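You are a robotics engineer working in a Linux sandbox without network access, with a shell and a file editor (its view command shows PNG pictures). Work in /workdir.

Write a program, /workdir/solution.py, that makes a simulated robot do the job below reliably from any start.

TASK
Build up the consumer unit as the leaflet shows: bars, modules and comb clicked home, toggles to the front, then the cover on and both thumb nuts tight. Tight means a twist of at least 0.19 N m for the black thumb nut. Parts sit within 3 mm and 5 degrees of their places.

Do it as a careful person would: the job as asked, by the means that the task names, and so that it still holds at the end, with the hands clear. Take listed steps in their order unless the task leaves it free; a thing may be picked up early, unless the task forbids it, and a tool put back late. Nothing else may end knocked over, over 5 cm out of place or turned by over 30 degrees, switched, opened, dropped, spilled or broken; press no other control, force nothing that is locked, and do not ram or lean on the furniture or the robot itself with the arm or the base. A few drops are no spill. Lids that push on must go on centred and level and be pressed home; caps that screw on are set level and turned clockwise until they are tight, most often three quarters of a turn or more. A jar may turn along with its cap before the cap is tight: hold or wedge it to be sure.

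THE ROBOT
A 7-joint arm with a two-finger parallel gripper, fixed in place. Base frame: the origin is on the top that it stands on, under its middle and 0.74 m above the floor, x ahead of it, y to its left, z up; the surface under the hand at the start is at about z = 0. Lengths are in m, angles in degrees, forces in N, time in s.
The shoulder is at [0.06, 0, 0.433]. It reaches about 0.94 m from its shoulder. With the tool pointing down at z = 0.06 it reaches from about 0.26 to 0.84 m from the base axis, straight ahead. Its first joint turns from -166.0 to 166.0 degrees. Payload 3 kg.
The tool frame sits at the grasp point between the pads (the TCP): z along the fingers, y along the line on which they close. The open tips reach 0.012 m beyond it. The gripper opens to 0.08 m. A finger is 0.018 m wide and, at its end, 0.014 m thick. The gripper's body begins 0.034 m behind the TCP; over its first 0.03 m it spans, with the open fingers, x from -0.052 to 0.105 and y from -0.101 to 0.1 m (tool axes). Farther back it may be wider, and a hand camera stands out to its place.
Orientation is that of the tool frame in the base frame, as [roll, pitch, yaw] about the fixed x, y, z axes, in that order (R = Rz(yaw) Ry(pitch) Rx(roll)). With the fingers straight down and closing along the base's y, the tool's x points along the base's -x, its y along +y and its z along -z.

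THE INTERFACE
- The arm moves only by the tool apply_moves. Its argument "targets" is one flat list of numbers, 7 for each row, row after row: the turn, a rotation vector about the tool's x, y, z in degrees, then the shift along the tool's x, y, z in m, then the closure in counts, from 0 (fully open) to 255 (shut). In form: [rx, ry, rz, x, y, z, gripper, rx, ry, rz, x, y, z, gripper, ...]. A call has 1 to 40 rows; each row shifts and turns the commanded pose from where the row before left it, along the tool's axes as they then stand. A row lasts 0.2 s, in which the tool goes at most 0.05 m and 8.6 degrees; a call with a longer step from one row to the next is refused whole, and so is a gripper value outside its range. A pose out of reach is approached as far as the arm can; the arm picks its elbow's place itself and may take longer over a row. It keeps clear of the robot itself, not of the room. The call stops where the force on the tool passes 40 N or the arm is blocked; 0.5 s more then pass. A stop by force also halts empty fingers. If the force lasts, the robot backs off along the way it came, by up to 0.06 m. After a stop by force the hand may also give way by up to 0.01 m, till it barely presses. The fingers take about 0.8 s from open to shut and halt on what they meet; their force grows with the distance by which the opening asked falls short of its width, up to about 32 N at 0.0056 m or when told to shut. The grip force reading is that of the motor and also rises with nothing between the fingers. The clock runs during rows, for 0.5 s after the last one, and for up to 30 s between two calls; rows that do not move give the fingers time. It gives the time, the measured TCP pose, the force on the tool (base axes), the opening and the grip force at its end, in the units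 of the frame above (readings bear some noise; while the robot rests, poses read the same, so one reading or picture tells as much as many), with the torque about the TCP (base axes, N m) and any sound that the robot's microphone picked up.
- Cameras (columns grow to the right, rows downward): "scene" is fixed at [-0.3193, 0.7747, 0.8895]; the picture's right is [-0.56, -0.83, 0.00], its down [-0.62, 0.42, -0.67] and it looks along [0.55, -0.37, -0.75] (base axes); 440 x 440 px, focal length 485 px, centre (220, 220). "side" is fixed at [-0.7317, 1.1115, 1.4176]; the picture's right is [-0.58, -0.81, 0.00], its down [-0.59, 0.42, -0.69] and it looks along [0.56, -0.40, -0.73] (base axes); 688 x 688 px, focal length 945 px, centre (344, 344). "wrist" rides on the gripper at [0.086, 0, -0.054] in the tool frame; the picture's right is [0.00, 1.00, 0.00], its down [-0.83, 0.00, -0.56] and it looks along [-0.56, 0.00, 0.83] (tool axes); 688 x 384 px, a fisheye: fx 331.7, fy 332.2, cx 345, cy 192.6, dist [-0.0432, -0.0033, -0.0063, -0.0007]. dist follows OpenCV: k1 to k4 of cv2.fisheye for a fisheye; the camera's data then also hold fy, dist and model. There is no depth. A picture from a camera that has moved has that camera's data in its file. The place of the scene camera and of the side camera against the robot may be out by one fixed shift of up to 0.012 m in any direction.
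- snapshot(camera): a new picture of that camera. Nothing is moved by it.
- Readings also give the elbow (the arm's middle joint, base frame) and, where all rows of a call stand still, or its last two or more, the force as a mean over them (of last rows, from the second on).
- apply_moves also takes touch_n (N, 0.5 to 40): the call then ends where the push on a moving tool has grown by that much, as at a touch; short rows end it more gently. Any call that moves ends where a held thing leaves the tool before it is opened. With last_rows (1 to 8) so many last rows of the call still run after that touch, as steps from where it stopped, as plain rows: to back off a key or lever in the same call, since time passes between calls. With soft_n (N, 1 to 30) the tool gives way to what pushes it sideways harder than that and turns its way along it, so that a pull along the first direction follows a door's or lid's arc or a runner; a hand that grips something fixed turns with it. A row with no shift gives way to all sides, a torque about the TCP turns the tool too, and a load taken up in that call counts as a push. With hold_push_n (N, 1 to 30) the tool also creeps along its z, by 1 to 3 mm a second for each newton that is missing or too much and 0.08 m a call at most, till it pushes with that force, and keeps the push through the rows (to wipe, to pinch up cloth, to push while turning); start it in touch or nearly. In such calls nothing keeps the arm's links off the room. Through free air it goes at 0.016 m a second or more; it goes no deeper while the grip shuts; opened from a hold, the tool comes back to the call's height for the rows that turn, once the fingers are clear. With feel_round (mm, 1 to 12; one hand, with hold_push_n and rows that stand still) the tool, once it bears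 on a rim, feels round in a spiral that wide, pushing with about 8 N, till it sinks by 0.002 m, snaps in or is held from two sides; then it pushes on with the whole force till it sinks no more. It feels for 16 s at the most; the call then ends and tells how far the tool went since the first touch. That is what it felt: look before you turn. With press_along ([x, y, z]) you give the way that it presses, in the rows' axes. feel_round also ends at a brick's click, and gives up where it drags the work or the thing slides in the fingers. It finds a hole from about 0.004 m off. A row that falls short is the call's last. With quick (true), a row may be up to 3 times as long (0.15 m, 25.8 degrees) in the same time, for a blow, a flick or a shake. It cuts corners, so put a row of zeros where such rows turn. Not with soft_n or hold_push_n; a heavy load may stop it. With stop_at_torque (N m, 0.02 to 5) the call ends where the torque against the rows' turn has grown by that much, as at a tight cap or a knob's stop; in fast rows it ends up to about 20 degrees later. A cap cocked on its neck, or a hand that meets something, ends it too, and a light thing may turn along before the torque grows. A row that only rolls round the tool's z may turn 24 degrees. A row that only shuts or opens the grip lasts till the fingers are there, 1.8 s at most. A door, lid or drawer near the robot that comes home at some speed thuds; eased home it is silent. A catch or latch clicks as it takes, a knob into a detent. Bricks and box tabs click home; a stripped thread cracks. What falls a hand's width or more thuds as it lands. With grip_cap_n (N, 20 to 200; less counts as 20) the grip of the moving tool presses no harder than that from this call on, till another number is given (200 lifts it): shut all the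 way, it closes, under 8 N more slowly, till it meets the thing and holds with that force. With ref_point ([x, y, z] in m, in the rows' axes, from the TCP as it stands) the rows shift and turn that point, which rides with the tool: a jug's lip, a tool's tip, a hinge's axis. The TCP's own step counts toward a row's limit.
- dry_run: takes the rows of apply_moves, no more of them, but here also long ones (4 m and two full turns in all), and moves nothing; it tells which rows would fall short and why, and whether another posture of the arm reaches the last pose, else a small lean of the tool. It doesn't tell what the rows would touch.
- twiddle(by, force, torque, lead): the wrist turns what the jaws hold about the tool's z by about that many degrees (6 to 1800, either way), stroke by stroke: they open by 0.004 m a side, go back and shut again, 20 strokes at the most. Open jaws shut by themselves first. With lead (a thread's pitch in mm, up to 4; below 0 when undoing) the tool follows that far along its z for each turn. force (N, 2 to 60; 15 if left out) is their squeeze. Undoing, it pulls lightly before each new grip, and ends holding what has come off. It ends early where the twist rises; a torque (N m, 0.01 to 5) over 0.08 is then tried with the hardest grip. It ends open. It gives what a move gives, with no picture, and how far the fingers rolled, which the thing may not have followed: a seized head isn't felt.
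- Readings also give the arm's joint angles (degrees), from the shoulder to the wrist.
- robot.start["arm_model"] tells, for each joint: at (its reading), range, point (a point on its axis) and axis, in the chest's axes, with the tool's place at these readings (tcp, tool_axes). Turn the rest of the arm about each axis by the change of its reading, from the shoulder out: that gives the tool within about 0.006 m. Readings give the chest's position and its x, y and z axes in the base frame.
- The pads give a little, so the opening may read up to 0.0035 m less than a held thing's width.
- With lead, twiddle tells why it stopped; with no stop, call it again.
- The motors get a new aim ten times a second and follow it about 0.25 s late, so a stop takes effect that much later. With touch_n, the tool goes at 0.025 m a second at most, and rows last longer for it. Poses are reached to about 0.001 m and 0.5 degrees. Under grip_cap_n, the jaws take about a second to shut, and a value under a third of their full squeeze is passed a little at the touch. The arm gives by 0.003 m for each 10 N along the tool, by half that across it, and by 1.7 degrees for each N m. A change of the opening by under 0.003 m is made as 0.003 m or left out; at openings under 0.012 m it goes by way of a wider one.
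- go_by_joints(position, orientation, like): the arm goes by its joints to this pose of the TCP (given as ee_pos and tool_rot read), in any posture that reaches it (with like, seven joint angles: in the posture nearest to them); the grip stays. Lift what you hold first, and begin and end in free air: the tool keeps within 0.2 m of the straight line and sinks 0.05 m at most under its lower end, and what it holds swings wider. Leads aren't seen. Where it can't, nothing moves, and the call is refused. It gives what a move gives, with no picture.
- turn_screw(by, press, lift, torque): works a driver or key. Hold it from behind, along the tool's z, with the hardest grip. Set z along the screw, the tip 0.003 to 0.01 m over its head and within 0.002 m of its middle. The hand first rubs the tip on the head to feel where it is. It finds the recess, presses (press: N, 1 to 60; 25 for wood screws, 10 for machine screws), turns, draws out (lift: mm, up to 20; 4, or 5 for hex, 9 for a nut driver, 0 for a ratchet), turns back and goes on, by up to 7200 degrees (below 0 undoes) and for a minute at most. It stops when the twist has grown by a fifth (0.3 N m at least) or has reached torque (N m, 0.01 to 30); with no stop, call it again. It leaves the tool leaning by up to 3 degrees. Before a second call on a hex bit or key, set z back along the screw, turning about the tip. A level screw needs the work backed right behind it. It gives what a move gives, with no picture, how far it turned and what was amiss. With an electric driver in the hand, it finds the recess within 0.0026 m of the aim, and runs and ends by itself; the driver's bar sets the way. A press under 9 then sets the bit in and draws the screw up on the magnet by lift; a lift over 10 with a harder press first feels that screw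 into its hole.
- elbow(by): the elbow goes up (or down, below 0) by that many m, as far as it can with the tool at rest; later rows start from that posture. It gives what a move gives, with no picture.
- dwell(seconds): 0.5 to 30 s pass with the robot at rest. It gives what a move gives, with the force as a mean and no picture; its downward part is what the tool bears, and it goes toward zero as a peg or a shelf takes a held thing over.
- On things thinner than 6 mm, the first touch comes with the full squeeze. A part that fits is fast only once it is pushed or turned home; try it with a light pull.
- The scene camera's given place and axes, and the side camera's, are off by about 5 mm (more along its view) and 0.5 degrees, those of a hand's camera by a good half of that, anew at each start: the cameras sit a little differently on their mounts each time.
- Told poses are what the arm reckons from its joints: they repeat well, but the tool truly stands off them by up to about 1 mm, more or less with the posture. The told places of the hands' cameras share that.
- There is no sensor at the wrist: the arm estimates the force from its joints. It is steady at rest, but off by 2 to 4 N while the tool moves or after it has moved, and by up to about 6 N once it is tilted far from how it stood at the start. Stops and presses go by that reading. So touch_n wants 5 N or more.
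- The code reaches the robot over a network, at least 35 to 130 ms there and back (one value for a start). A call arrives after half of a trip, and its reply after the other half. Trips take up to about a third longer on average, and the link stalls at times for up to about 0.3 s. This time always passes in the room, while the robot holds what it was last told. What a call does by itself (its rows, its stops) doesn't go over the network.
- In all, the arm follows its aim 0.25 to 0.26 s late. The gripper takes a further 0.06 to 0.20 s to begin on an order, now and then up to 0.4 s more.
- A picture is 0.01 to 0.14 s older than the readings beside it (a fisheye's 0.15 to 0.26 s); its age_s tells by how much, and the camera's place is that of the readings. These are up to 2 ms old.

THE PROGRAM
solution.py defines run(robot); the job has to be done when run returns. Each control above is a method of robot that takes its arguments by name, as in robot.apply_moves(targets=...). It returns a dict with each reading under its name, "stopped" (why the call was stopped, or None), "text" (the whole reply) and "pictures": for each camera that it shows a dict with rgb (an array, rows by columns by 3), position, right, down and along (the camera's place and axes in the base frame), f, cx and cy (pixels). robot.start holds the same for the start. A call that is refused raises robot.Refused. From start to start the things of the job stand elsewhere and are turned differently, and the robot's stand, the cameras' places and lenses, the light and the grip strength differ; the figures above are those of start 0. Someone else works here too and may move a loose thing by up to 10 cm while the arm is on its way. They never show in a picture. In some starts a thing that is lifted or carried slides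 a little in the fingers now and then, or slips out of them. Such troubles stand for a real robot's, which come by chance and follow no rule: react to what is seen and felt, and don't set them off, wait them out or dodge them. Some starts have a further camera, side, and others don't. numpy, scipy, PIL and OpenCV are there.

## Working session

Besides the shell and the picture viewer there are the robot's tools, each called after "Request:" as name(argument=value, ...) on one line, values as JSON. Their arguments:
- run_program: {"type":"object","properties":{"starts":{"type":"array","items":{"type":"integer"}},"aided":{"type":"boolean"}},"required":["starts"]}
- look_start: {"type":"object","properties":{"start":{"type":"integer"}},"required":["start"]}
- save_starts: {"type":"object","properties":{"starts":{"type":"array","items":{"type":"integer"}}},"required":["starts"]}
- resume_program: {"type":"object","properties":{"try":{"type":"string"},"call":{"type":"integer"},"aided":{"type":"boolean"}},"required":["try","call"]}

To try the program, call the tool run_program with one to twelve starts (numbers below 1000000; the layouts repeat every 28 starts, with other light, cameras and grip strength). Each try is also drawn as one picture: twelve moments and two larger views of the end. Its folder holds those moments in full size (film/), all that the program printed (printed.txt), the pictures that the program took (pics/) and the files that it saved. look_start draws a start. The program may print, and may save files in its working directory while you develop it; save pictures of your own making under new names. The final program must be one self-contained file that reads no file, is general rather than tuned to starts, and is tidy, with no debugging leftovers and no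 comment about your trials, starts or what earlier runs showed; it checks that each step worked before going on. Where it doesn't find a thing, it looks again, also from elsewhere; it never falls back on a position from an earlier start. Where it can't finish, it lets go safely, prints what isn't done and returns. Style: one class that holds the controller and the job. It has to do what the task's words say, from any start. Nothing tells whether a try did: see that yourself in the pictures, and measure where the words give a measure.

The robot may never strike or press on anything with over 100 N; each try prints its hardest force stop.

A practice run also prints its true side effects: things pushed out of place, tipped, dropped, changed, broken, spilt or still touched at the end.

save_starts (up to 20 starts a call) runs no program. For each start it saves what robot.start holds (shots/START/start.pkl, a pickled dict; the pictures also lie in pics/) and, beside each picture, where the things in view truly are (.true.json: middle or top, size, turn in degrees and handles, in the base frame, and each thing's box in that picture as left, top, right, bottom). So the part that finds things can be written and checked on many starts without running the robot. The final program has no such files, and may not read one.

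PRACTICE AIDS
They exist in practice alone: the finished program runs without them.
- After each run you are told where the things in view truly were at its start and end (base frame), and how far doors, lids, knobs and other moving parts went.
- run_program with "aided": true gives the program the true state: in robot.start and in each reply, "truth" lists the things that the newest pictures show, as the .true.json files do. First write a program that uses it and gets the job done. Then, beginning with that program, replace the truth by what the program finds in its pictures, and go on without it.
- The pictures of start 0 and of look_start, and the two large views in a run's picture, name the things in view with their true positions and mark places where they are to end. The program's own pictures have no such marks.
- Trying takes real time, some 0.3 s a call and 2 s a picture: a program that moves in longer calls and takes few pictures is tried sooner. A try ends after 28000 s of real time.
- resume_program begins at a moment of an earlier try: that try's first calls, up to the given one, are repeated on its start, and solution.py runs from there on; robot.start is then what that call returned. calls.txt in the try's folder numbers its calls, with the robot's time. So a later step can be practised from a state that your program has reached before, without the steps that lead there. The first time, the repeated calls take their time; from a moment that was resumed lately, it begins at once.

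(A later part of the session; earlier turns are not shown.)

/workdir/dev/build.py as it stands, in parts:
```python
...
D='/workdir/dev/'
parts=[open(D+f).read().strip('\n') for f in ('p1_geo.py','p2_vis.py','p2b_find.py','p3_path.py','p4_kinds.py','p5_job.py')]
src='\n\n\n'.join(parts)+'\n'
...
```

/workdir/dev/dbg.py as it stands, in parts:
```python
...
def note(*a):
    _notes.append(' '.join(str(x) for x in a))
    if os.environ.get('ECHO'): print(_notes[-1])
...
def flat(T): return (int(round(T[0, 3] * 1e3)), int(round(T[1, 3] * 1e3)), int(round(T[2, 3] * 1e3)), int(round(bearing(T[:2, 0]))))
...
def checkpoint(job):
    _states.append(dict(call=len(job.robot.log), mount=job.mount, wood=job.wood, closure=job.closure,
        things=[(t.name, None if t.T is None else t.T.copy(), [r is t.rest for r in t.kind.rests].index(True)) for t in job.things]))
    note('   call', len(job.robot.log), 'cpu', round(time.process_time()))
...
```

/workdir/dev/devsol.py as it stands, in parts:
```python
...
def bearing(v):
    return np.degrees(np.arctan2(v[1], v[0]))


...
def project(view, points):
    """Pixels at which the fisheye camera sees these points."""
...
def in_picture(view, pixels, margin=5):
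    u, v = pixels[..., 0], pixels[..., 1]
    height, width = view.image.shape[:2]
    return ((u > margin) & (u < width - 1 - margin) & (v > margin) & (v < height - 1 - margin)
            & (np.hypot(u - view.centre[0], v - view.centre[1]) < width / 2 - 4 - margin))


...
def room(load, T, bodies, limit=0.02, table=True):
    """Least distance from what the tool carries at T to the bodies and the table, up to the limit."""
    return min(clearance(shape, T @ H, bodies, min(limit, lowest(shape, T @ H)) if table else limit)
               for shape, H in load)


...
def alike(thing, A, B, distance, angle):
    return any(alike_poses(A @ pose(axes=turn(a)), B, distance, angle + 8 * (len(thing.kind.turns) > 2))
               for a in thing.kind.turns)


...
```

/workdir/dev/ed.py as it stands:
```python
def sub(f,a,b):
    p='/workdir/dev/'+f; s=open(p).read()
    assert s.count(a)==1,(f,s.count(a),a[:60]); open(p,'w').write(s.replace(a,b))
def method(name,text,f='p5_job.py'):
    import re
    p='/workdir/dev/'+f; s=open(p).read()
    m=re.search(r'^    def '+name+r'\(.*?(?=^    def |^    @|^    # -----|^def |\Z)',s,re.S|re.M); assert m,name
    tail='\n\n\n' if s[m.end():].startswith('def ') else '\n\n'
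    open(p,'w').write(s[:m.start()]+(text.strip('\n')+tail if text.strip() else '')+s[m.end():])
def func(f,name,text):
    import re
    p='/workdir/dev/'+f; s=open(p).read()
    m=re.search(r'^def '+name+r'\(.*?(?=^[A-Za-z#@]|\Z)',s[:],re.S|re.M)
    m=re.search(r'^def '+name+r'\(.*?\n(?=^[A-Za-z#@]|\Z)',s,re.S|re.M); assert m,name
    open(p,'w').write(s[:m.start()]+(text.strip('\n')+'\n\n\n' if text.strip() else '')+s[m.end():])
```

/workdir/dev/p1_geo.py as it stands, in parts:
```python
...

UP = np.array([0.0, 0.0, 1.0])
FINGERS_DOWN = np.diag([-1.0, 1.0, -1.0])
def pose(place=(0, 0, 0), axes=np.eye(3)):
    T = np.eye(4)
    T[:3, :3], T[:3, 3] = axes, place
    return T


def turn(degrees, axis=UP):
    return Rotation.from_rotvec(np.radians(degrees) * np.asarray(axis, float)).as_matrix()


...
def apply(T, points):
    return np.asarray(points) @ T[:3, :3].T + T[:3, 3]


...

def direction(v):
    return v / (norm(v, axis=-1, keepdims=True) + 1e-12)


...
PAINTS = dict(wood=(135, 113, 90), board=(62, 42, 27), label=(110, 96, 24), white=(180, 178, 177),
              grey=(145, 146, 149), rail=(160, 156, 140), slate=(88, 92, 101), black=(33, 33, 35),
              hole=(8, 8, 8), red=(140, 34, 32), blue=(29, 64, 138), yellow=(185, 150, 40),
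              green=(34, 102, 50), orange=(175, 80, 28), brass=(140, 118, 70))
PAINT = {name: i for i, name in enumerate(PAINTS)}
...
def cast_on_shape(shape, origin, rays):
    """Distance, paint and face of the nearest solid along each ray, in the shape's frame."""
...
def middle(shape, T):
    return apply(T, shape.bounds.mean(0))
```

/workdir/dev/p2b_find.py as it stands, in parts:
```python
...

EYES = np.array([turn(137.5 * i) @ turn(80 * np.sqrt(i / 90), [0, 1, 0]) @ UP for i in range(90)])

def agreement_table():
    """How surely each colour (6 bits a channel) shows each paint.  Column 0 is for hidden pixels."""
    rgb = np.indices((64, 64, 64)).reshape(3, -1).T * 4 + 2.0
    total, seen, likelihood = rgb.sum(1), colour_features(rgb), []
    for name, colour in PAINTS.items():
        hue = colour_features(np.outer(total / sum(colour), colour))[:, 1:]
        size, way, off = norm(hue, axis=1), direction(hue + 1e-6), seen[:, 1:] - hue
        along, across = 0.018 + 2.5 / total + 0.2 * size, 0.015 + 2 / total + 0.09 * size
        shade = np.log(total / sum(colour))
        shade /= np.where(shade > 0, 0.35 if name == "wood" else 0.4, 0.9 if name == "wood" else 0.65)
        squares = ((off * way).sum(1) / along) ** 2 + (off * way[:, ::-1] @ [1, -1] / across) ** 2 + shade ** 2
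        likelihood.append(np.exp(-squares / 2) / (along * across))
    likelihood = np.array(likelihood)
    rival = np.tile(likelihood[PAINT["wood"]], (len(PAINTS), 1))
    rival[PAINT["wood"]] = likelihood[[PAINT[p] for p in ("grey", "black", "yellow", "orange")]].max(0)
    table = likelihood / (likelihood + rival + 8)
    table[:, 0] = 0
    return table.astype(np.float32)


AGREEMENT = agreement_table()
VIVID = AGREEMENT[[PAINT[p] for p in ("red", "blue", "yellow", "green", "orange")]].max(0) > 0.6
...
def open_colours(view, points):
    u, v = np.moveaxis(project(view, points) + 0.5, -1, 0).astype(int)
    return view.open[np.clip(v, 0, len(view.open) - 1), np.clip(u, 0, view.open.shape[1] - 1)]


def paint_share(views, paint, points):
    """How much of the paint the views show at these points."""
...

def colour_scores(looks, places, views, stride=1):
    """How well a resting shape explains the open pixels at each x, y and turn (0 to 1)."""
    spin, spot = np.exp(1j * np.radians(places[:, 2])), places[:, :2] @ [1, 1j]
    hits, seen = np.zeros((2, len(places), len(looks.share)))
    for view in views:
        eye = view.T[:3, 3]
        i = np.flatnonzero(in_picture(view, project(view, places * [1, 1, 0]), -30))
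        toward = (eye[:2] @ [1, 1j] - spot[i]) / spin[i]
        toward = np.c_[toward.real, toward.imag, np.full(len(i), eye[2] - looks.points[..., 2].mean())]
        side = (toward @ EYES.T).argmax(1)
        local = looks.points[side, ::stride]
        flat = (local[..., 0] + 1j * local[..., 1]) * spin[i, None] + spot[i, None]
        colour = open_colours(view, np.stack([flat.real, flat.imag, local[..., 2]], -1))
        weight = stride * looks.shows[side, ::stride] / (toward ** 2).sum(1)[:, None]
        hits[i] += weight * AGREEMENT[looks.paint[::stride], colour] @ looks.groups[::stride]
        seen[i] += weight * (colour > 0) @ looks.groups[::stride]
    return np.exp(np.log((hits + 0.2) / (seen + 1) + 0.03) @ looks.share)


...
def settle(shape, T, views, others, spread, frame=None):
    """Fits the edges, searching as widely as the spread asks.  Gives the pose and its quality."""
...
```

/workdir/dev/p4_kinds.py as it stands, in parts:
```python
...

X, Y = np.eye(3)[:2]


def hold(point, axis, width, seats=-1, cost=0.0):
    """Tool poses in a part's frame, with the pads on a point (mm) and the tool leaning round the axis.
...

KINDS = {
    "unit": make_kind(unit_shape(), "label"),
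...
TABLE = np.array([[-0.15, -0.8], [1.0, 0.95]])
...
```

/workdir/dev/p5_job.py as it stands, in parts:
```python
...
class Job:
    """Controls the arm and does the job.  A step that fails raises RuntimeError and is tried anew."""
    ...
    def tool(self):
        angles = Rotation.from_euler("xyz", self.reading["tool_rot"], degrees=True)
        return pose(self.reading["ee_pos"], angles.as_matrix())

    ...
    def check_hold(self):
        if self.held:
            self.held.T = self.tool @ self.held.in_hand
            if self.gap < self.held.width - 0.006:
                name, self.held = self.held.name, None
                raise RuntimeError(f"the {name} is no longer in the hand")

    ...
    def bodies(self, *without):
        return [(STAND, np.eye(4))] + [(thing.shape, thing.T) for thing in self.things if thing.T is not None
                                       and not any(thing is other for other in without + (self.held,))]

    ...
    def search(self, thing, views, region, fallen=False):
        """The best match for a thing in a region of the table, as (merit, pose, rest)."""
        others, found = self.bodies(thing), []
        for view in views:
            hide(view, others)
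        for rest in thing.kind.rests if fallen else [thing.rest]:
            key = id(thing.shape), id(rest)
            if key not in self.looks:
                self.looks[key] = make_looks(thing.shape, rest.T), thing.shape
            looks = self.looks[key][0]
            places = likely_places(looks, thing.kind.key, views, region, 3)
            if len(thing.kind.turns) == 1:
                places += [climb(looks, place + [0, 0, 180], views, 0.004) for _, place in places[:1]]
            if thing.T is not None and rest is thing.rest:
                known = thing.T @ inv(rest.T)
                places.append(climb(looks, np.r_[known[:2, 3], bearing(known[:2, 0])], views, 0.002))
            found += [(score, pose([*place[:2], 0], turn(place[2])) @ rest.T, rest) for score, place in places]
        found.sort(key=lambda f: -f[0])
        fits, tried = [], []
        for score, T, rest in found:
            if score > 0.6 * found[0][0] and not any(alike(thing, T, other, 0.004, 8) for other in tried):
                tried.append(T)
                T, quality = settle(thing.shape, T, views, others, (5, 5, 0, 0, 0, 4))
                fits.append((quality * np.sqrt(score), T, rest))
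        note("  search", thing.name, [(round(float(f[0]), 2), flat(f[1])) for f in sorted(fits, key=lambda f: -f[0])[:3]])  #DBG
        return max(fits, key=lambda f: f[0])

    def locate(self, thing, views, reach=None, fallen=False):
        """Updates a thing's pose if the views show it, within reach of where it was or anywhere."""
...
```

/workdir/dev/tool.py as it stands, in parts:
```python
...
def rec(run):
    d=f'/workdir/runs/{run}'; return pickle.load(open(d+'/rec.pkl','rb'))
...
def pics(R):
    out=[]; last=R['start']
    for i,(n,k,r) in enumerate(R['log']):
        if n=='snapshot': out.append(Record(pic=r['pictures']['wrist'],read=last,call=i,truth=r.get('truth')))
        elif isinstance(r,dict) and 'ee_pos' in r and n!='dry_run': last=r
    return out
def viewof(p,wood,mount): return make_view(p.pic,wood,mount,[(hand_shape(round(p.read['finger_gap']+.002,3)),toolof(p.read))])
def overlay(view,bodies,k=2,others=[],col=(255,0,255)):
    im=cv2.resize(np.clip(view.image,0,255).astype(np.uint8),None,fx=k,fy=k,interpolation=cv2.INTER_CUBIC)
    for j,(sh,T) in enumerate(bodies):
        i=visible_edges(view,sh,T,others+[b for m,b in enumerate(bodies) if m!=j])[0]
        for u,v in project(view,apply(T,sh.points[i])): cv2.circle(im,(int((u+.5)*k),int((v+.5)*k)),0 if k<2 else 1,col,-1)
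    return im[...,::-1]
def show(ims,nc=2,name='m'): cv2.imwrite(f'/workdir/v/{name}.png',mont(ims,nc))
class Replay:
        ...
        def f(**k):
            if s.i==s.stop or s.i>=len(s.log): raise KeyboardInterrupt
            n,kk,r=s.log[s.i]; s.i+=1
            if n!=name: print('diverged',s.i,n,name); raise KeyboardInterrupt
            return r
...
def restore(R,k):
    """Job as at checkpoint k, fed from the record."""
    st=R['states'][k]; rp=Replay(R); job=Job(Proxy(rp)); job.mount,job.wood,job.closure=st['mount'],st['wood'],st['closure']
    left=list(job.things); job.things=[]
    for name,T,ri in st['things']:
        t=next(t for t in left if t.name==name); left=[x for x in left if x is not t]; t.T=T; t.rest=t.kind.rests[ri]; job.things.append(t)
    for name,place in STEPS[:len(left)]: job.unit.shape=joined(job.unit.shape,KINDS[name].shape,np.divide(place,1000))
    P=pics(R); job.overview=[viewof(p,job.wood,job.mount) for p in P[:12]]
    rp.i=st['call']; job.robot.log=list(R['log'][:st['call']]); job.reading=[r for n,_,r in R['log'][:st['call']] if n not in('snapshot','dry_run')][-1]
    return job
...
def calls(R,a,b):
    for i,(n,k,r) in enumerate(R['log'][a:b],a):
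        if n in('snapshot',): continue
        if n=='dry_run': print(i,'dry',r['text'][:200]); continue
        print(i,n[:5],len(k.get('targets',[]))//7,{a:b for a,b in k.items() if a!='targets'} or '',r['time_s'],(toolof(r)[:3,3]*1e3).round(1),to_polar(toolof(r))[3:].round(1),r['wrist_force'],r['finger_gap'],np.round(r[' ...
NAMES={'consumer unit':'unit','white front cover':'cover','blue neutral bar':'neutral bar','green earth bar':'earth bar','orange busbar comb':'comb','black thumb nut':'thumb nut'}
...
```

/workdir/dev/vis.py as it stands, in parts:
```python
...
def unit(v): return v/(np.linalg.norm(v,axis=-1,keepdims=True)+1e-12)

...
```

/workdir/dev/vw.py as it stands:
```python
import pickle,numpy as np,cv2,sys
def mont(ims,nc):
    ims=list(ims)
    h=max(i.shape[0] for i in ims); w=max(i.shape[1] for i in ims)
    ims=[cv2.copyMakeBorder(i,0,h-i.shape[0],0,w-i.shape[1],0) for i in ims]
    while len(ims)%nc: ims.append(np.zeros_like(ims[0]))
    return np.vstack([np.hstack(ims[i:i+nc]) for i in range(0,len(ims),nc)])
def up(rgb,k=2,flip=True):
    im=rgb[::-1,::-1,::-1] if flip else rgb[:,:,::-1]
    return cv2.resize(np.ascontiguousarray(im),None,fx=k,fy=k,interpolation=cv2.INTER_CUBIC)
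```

View /workdir/runs/023_start0/film.png

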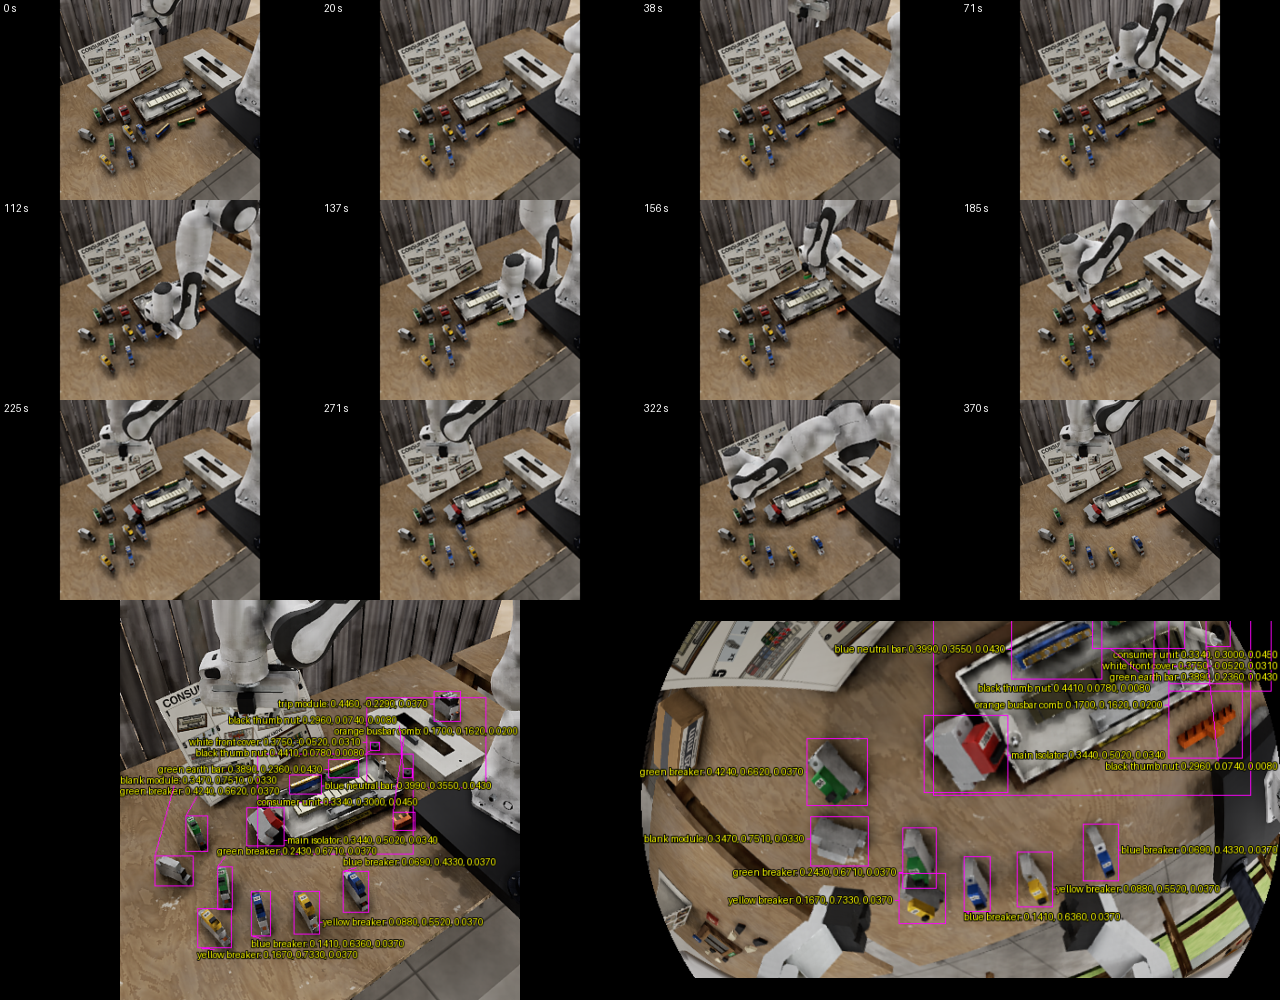

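```bash
cd /workdir; cat > /tmp/c.py <<'E'
exec(open('/workdir/dev/tool.py').read())
R=rec('023_start2/'); n=len(R['log']); calls(R,n-16,n-2)
R=rec('023_start10/'); n=len(R['log']); calls(R,n-16,n-2)
R=rec('023_start0/'); calls(R,79,86)
print(R['log'][84][2]['text'])
print([t for t in R['log'][88][2]['truth'] if 'main' in t['name']])
E
python3 /tmp/c.py | grep -v dry | cut -c1-260
```

```text
51 apply 8 {'hold_push_n': 24} 138.6 [535.  -55.7  45.8] [44.5  0.1  0.3] [-8.3, 1.9, 21.7] 0.0134 [ 17  42 -16 130  50  14 -82]  {'heard': 'snap'}
52 apply 1  139.4 [535.  -55.7  45.8] [44.5  0.1  0.4] [-3.9, -0.1, 9.6] 0.0134 [ 17  42 -16 130  50  14 -81]  
53 apply 1  140.9 [535.  -55.7  45.7] [44.5  0.1  0.3] [-0.9, -0.8, 2.9] 0.0254 [ 17  42 -16 130  50  14 -81]  
54 apply 5  142.5 [535.3 -55.3  93.5] [44.4  0.1  0.3] [-1.1, -1.7, 0.1] 0.0254 [ 22  35 -22 134  44  18 -76]  
57 apply 14  148.0 [291.2  93.1 112.1] [23.   0.1  0.2] [-0.1, 0.8, 1.8] 0.0294 [  74   22  -29  164  103   11 -101]  
60 apply 1  149.6 [291.2  93.  112.2] [23.   0.1  0.2] [-0.1, 0.8, 1.8] 0.0294 [  74   22  -29  164  103   11 -101]  
61 apply 10 {'touch_n': 12} 154.6 [292.2  94.3  15.5] [23.3  0.1  0.2] [-0.7, -0.9, 1.1] 0.0294 [  75   47  -26  151  126   24 -117]  
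62 apply 1  155.8 [292.1  94.4  15.5] [23.3  0.2  0.2] [-0.9, -0.8, 1.6] 0.0134 [  75   47  -26  151  126   24 -117]  
63 apply 9  158.7 [314.1 101.2 170.9] [23.2 -0.3 -0.2] [-1.4, 0.0, -1.4] 0.0134 [128   9 -90 174  53  10 -59]  
64 apply 6  160.0 [313.2 101.7 218.4] [23.  -0.2 -0.2] [-0.8, -0.2, -0.9] 0.0134 [ 151   36 -108  174   64   38  -64]  {'out of reach, approached as far as the arm can': "row 3 (row 3: the arm would meet the robot's body; short by 0.016 m and 0.0 degrees)"}
307 apply 1  532.4 [405.7 115.   69.6] [-64.    0.7   0.2] [-0.8, -1.9, 7.3] 0.0293 [ 17  30   3 155  12  -5  54]  
308 apply 1  533.9 [405.7 115.   69.5] [-64.    0.7   0.2] [0.5, -1.3, 0.2] 0.0414 [ 17  30   3 155  12  -5  54]  
309 apply 4  535.3 [404.9 115.4 117.5] [-64.1   0.7   0.2] [-0.3, -1.1, 0.1] 0.0414 [ 21  19   0 159  12   2  54]  
314 apply 20  545.7 [302.4 -29.3 110.5] [43.2  0.1  0.1] [-1.4, -0.4, -0.1] 0.0414 [  80   36  -55  166  105   30 -113]  
317 apply 1  547.5 [302.4 -29.2 110.6] [43.2  0.1  0.1] [-1.4, -0.4, -0.2] 0.0414 [  80   36  -55  166  105   30 -113]  
318 apply 11 {'touch_n': 12} 552.9 [264.  -25.2  13.8] [41.4  0.1  0.1] [-0.8, -1.8, 1.1] 0.0414 [  72   58  -36  158  132   42 -123]  
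319 apply 1  554.2 [264.  -25.1  13.7] [41.4  0.1  0.1] [-0.9, -1.8, 1.1] 0.0248 [  72   58  -36  158  132   42 -123]  
320 apply 10  556.8 [328.1 -31.5 169.8] [41.1 -0.3  0. ] [-0.9, -1.0, 0.7] 0.0248 [ 99  21 -83 171  73  22 -90]  
81 apply 1  176.6 [362.  545.8 121. ] [21.7 -0.1 -0.1] [-0.5, 1.3, 0.5] 0.0605 [ 72  42 -11 108  14  31 -31]  
82 apply 8 {'touch_n': 12} 180.1 [361.8 546.2  60.5] [21.1 -0.1 -0.1] [0.6, -0.3, 2.8] 0.0605 [ 70  50  -9 104  15  27 -31]  
83 apply 1  181.8 [361.9 546.2  60.6] [21.1  0.4 -0.2] [1.0, 0.0, 2.5] 0.0449 [ 70  50  -8 104  15  27 -31]  
84 apply 8  183.5 [360.6 547.  177.4] [21.  -0.1  0.3] [0.3, -1.4, 2.5] 0.0 [ 74  35 -13 110  12  37 -29] stopped in row 6: the held thing left the tool; the commanded pose is now the measured one 
85 apply 1  184.5 [360.7 547.2 177.6] [21.  -0.1  0.3] [-0.4, -1.6, 2.3] 0.0119 [ 74  35 -13 110  12  37 -29]  
time_s: 183.5
ee_pos: [0.3606, 0.547, 0.1774]
tool_rot: [-180.0, -0.3, -97.8]
wrist_force: [0.3, -1.4, 2.5]
torque: [0.03, 0.12, -0.02]
finger_gap: 0.0
grasp_force: 25.5
joint angles: [73.5, 35.0, -12.6, 109.8, 12.0, 36.7, -28.7]
elbow: [0.147, 0.232, 0.6458]
joints allow a turn about the tool's z of: [170.0, -220.0]
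chest position: [0.0002, -0.0, 0.4329]
chest axes: [[1.0, 0.0, 0.0], [0.0, 1.0, 0.0], [0.0, 0.0, 1.0]]
stopped in row 6: the held thing left the tool; the commanded pose is now the measured one
[{'name': 'main isolator', 'centre': [0.344, 0.502, 0.034], 'size': [0.038, 0.082, 0.073], 'yaw': -94.0, 'tilt': 61, 'foot_top_z': [0.0, 0.068]}]
```

```bash
cd /workdir; cp -r dev /tmp/dev_bak1; cat > /tmp/e.py <<'E'
exec(open('/workdir/dev/ed.py').read())
F='p2b_find.py'; J='p5_job.py'
sub(F,'EYES = np.array([turn(137.5 * i) @ turn(80 * np.sqrt(i / 90), [0, 1, 0]) @ UP for i in range(90)])',
'''EYES = np.array([turn(137.5 * i) @ turn(np.degrees(np.arccos(1 - i / 110)), Y) @ UP for i in range(220)])
COLOURS = 64 ** 3''')
sub('p1_geo.py','UP = np.array([0.0, 0.0, 1.0])','X, Y, UP = np.eye(3)')
sub('p4_kinds.py','X, Y = np.eye(3)[:2]\n\n\n','')
sub(F,'''    """How surely each colour (6 bits a channel) shows each paint.  Column 0 is for hidden pixels."""''',
'''    """How surely each colour (6 bits a channel) shows each paint.

    Column 0 is for hidden pixels, and the second half for pixels that a known thing accounts for.
    """''')
sub(F,'''    table[:, 0] = 0
    return table.astype(np.float32)''','''    table[:, 0] = 0
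    known = 0.3 * table
    known[PAINT["wood"]] = 1
    return np.hstack([table, known]).astype(np.float32)''')
func(F,'hide','''
def covered(view, bodies):
    """The pixels that these bodies account for."""
    mask, colours = np.zeros(view.outside.shape, np.uint8), view.colours[::2, ::2].ravel()
    for shape, T in bodies:
        key = id(shape), T.tobytes()
        if key not in view.masks:
            camera = inv(T) @ view.T
            offset, radius = shape.bounds.mean(0) - camera[:3, 3], norm(np.ptp(shape.bounds, axis=0)) / 2
            least = np.sqrt(offset @ offset - radius ** 2) if norm(offset) > radius else -np.inf
            i = np.flatnonzero(view.rays @ (offset @ camera[:3, :3]) > least)
            distance, paint, _ = cast_on_shape(shape, camera[:3, 3], view.rays[i] @ camera[:3, :3].T)
            view.masks[key] = i[(distance < np.inf) & (~VIVID[colours[i]] | (AGREEMENT[paint, colours[i]] > 0.3))]
        mask.flat[view.masks[key]] = 1
    mask = cv2.resize(mask | view.outside, view.colours.shape[::-1], interpolation=cv2.INTER_NEAREST)
    return cv2.dilate(mask, np.ones((3, 3))) > 0


def hide(view, bodies, behind=False):
    """Blanks the hand and these bodies for a search, or marks them as what lies behind the sought thing."""
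    view.open = np.where(covered(view, bodies), (view.colours + COLOURS) * behind, view.colours)
    view.open[covered(view, view.hand)] = 0
''')
func(F,'make_looks','''
def make_looks(shape, count=120):
    """For each direction of view: points on a shape and beside it, with their paints."""
    margin, centre = 0.006 + 0.05 * np.ptp(shape.bounds, axis=0).max(), shape.bounds.mean(0)
    aims = np.random.default_rng(0).uniform(shape.bounds[0] - margin, shape.bounds[1] + margin, (900, 3))
    points, paints = [], []
    for eye in centre + 0.45 * EYES:
        rays = direction(aims - eye)
        distance, paint, _ = cast_on_shape(shape, eye, rays)
        points.append(eye + rays * np.where(distance < np.inf, distance, norm(aims - eye, axis=1))[:, None])
        paints.append(np.where(distance < np.inf, paint, PAINT["wood"]))
    area = np.bincount(np.ravel(paints[:90]), minlength=len(PAINTS)) / np.size(paints[:90])
    share = np.sqrt(area) * (area > 0.003)
    share /= share.sum()
    quota = np.round(count * share).astype(int)
    chosen = np.array([np.concatenate([np.resize(np.flatnonzero(paint == p), n) for p, n in enumerate(quota)])
                       for paint in paints])
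    paint = np.repeat(np.arange(len(PAINTS)), quota)
    return Record(points=np.take_along_axis(np.array(points), chosen[..., None], 1), paint=paint, centre=centre,
                  shows=np.take_along_axis(np.array(paints), chosen, 1) == paint, share=share[quota > 0],
                  groups=(paint[:, None] == np.flatnonzero(quota)) / quota[quota > 0])
''')
func(F,'colour_scores','''
def colour_scores(looks, axes, places, views, stride=1):
    """How well a shape explains the open pixels in each of these poses (0 to 1)."""
    hits, seen = np.zeros((2, len(places), len(looks.share)))
    centres = places + axes @ looks.centre
    for view in views:
        i = np.flatnonzero(in_picture(view, project(view, centres), -30))
        toward = np.einsum("nj,njk->nk", view.T[:3, 3] - centres[i], axes[i])
        side = (toward @ EYES.T).argmax(1)
        colour = open_colours(view, looks.points[side, ::stride] @ axes[i].swapaxes(1, 2) + places[i, None])
        weight = stride * looks.shows[side, ::stride] / (toward ** 2).sum(1)[:, None]
        hits[i] += weight * AGREEMENT[looks.paint[::stride], colour] @ looks.groups[::stride]
        seen[i] += weight * (colour > 0) @ looks.groups[::stride]
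    return np.exp(np.log((hits + 0.2) / (seen + 1) + 0.03) @ looks.share)
''')
func(F,'climb','''
def climb(looks, T, views, step, level):
    """The best score and pose near a given one; a level shape only slides and turns on the table."""
    moves = np.array(list(product((0, -1, 1), repeat=6)))
    moves = moves[~moves[:, 2:5].any(1) if level else np.count_nonzero(moves, 1) <= 3]
    scale = 1.0
    for _ in range(14):
        axes = turn(scale * (6 if level else 10), moves[:, 3:]) @ T[:3, :3]
        places = apply(T, looks.centre) + scale * step * moves[:, :3] - axes @ looks.centre
        scores = colour_scores(looks, axes, places, views)
        best = scores.argmax()
        T, scale = pose(places[best], axes[best]), scale if best else scale / 2
        if scale < 0.25:
            break
    return scores[best], T
''')
func(F,'likely_places','''
def likely_poses(looks, key, views, region, rest):
    """The best few (score, pose) of a shape in a region, seeded where its key paint shows.

    With a resting pose the shape stands on the table; without one it may lie anyhow and on other things.
    """
    level = rest is not None
    sides = EYES @ rest[2, :3] > 0.8 if level else slice(None)
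    keyed = looks.points[sides][looks.shows[sides] & (looks.paint == key)]
    if not len(keyed):
        return []
    spread = apply(rest, keyed)[:, :2].std(0) if level else np.sort(keyed.std(0))[1:]
    step, centre = np.clip(0.7 * spread.min(), 0.005, 0.02), keyed.mean(0)
    heights = [apply(rest, centre)[2]] if level else np.arange(0.01, 0.13, 0.01)
    cells = np.stack(np.meshgrid(*(np.arange(lo, hi, step) for lo, hi in np.transpose(region)), heights), -1)
    shown = paint_share(views, key, cells)
    inner, outer = (cv2.GaussianBlur(shown, (0, 0), k * norm(spread) / step) for k in (0.5, 1.5))
    cells = cells.reshape(-1, 3)[np.argsort((outer - inner).ravel())[:250]]
    if level:
        axes = np.repeat(turn(12, np.outer(range(30), UP)) @ rest[:3, :3], len(cells), 0)
        cells = np.tile(cells, (30, 1))
    else:
        axes = Rotation.random(20000, 0).as_matrix()
        cells = cells[(len(cells) * np.linspace(0, 0.99, len(axes)) ** 2).astype(int)]
    places, found = cells - axes @ centre, []
    scores = colour_scores(looks, axes, places, views, 2)
    for _ in range(3 if level else 12):
        best = scores.argmax()
        found.append(climb(looks, pose(places[best], axes[best]), views, 0.7 * step, level))
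        scores[(norm(cells - cells[best], axis=1) < 3 * step) & ((axes * axes[best]).sum((1, 2)) > 2.6)] = 0
    return sorted(found, key=lambda f: -f[0])
''')
method('search','''
    def search(self, thing, views, region, fallen):
        """The best match for a thing in a region, as (merit, pose, rest)."""
        if thing.name not in self.looks:
            self.looks[thing.name] = make_looks(thing.shape)
        looks, others, fits = self.looks[thing.name], self.bodies(thing), [(0, None, None)]
        for rests in [thing.kind.rests, [ASKEW]][:1 + bool(thing.kind.grips)] if fallen else [[thing.rest]]:
            level, found, tried = rests[0] is not ASKEW, [], []
            for view in views:
                hide(view, others, not level)
            for rest in rests:
                poses = likely_poses(looks, thing.kind.key, views, region, rest.T) if level or fallen else []
                starts = [thing.T] if thing.T is not None and rest is thing.rest and thing.rested else []
                if not level:
                    starts += [T for _, T, _ in fits[1:]]
                elif len(thing.kind.turns) == 1:
                    starts += [spun(T, 180, middle(thing.shape, T)) for _, T in poses[:1]]
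                poses += [climb(looks, T, views, 0.003, level) for T in starts]
                found += [(score, T, rest) for score, T in poses]
            found.sort(key=lambda f: -f[0])
            for score, T, rest in found:
                if score > 0.6 * found[0][0] and not any(alike(thing, T, other, 0.004, 8) for other in tried):
                    tried.append(T)
                    T, quality = settle(thing.shape, T, views, others, (5, 5, 0, 0, 0, 4) if level else (6, 6, 6, 8, 8, 8))
                    if not level:
                        gap = room([(thing.shape, np.eye(4))], T, others)
                        quality *= 0.9 / (1 + (gap / 0.008) ** 2)
                    fits.append((quality * np.sqrt(score), T, rest))
        note("  search", thing.name, [(round(float(f[0]), 2), flat(f[1]), round(np.degrees(np.arccos(min(1, f[1][2, 2])))), f[2].rank) for f in sorted(fits[1:], key=lambda f: -f[0])[:3]])  #DBG
        return max(fits, key=lambda f: f[0])
''')
sub(J,'''if thing.T is not None and rest is thing.rest and thing.rested else []''','''if thing.T is not None and rest is thing.rest else []''')
sub(J,'''                name, self.held = self.held.name, None
                raise RuntimeError(f"the {name} is no longer in the hand")''','''                thing, self.held = self.held, None
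                thing.rest = ASKEW
                raise RuntimeError(f"the {thing.name} is no longer in the hand")''')
sub('p1_geo.py','''def direction(v):''','''def spun(T, degrees, centre):
    """A pose turned round the vertical through a point."""
    return pose(centre - turn(degrees) @ centre, turn(degrees)) @ T


def direction(v):''')
sub('p4_kinds.py','KINDS = {','ASKEW = Record(rank=3, T=None)\nKINDS = {')
sub('dbg.py','[r is t.rest for r in t.kind.rests].index(True)','[r is t.rest for r in t.kind.rests + [ASKEW]].index(True)')
sub('tool.py','t.rest=t.kind.rests[ri]','t.rest=(t.kind.rests+[ASKEW])[ri]')
E
python3 /tmp/e.py; python3 dev/build.py; cat > /tmp/c.py <<'E'
exec(open('/workdir/dev/tool.py').read())
R=rec('023_start0/'); job=restore(R,3); P=[p for p in pics(R) if 85<p.call<92]
views=[viewof(p,job.wood,job.mount) for p in P]; th=[t for t in job.things if t.name=='main isolator'][0]; th.rest=ASKEW
t0=time.time(); print(job.locate(th,views,.2,True),time.time()-t0, middle(th.shape,th.T)*1e3)
show([overlay(v,[(th.shape,th.T)],1,job.bodies(th)) for v in views],2)
E
python3 /tmp/c.py
```

```text
1442 lines
  search main isolator [(0.52, (346, 534, 16, -94), 61, 3), (0.51, (346, 534, 16, -94), 61, 3), (0.34, (346, 534, 16, 85), 61, 3)]
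True 17.632866144180298 [343.93 502.27  33.5 ]
```

```bash
cd /workdir; cat > /tmp/reg.py <<'E'
exec(open('/workdir/dev/tool.py').read()); os.environ.pop('ECHO')
import sys
for run in sys.argv[1:]:
    R=rec(run); P=pics(R); st=R['states'][0]; job=Job(Record(start=R['start'])); job.wood,job.mount=st['wood'],st['mount']
    n=[p for p in P if p.call<st['call']]; views=[viewof(p,job.wood,job.mount) for p in n]; job.unit.T=st['things'][0][1]
    tr={}
    for p in n:
        for t in p.truth or []: tr[(t['name'],tuple(t['centre']))]=t
    t0=time.time(); out=[]
    for th in job.things[1:]:
        m,T,rest=job.search(th,views,TABLE,False); th.T=T
        c=[t for t in tr.values() if NAMES.get(t['name'],t['name']).endswith(th.name)]
        if not c or T is None: out.append(f'{th.name[:5]}:?'); continue
        t=min(c,key=lambda t:norm(np.array(t['centre'])[:2]-middle(th.shape,T)[:2])); d=norm(np.array(t['centre'])[:2]-middle(th.shape,T)[:2])*1e3
        per=360/len(th.kind.turns); a=(bearing(T[:2,0])-t['yaw']+per/2)%per-per/2
        out.append(f'{th.name[:3]}:{m:.2f}'+(f'(!{d:.0f}mm,{a:.0f})' if d>3 or abs(a)>8 else ''))
    print(run,round(time.time()-t0),*out)
E
python3 /tmp/reg.py 023_start0 023_start2 023_start10 023_start18 & python3 /tmp/reg.py 020_start1 020_start12 018_start19; wait
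```

```text
020_start1 37 cov:0.76 leafl:? mai:0.48 blu:0.57 blu:0.54 yel:0.48 yel:0.37 gre:0.55 gre:0.42 tri:0.66 bla:0.66 neu:0.42 ear:0.43 com:0.58 thu:0.58 thu:0.56
020_start12 39 cov:0.79 leafl:? mai:0.56 blu:0.63 blu:0.54 yel:0.51 yel:0.41 gre:0.57 gre:0.51 tri:0.66 bla:0.68 neu:0.41 ear:0.39 com:0.58 thu:0.57 thu:0.47
018_start19 38 cov:0.81 leafl:? mai:0.52 blu:0.55 blu:0.49 yel:0.59 yel:0.41 gre:0.49 gre:0.48 tri:0.63 bla:0.61 neu:0.42 ear:0.39 com:0.56 thu:0.44 thu:0.40
023_start0 39 cov:0.81 leafl:? mai:0.55 blu:0.59 blu:0.56 yel:0.53 yel:0.31 gre:0.59 gre:0.36 tri:0.65 bla:0.62 neu:0.42 ear:0.40 com:0.58 thu:0.51 thu:0.47
023_start2 38 cov:0.78 leafl:? mai:0.56 blu:0.62 blu:0.57 yel:0.55 yel:0.42 gre:0.57 gre:0.55 tri:0.65 bla:0.65 neu:0.43 ear:0.33 com:0.59 thu:0.55 thu:0.41
023_start10 35 cov:0.79 leafl:? mai:0.58 blu:0.54 blu:0.52 yel:0.54 yel:0.44 gre:0.58 gre:0.38 tri:0.72 bla:0.69 neu:0.42 ear:0.43 com:0.56 thu:0.63 thu:0.47
023_start18 26 cov:0.74 leafl:? mai:0.53 blu:0.62 blu:0.49 yel:0.43 yel:0.31 gre:0.56 gre:0.50 tri:0.55 bla:0.60 neu:0.40 ear:0.39 com:0.55 thu:0.45 thu:0.42
```

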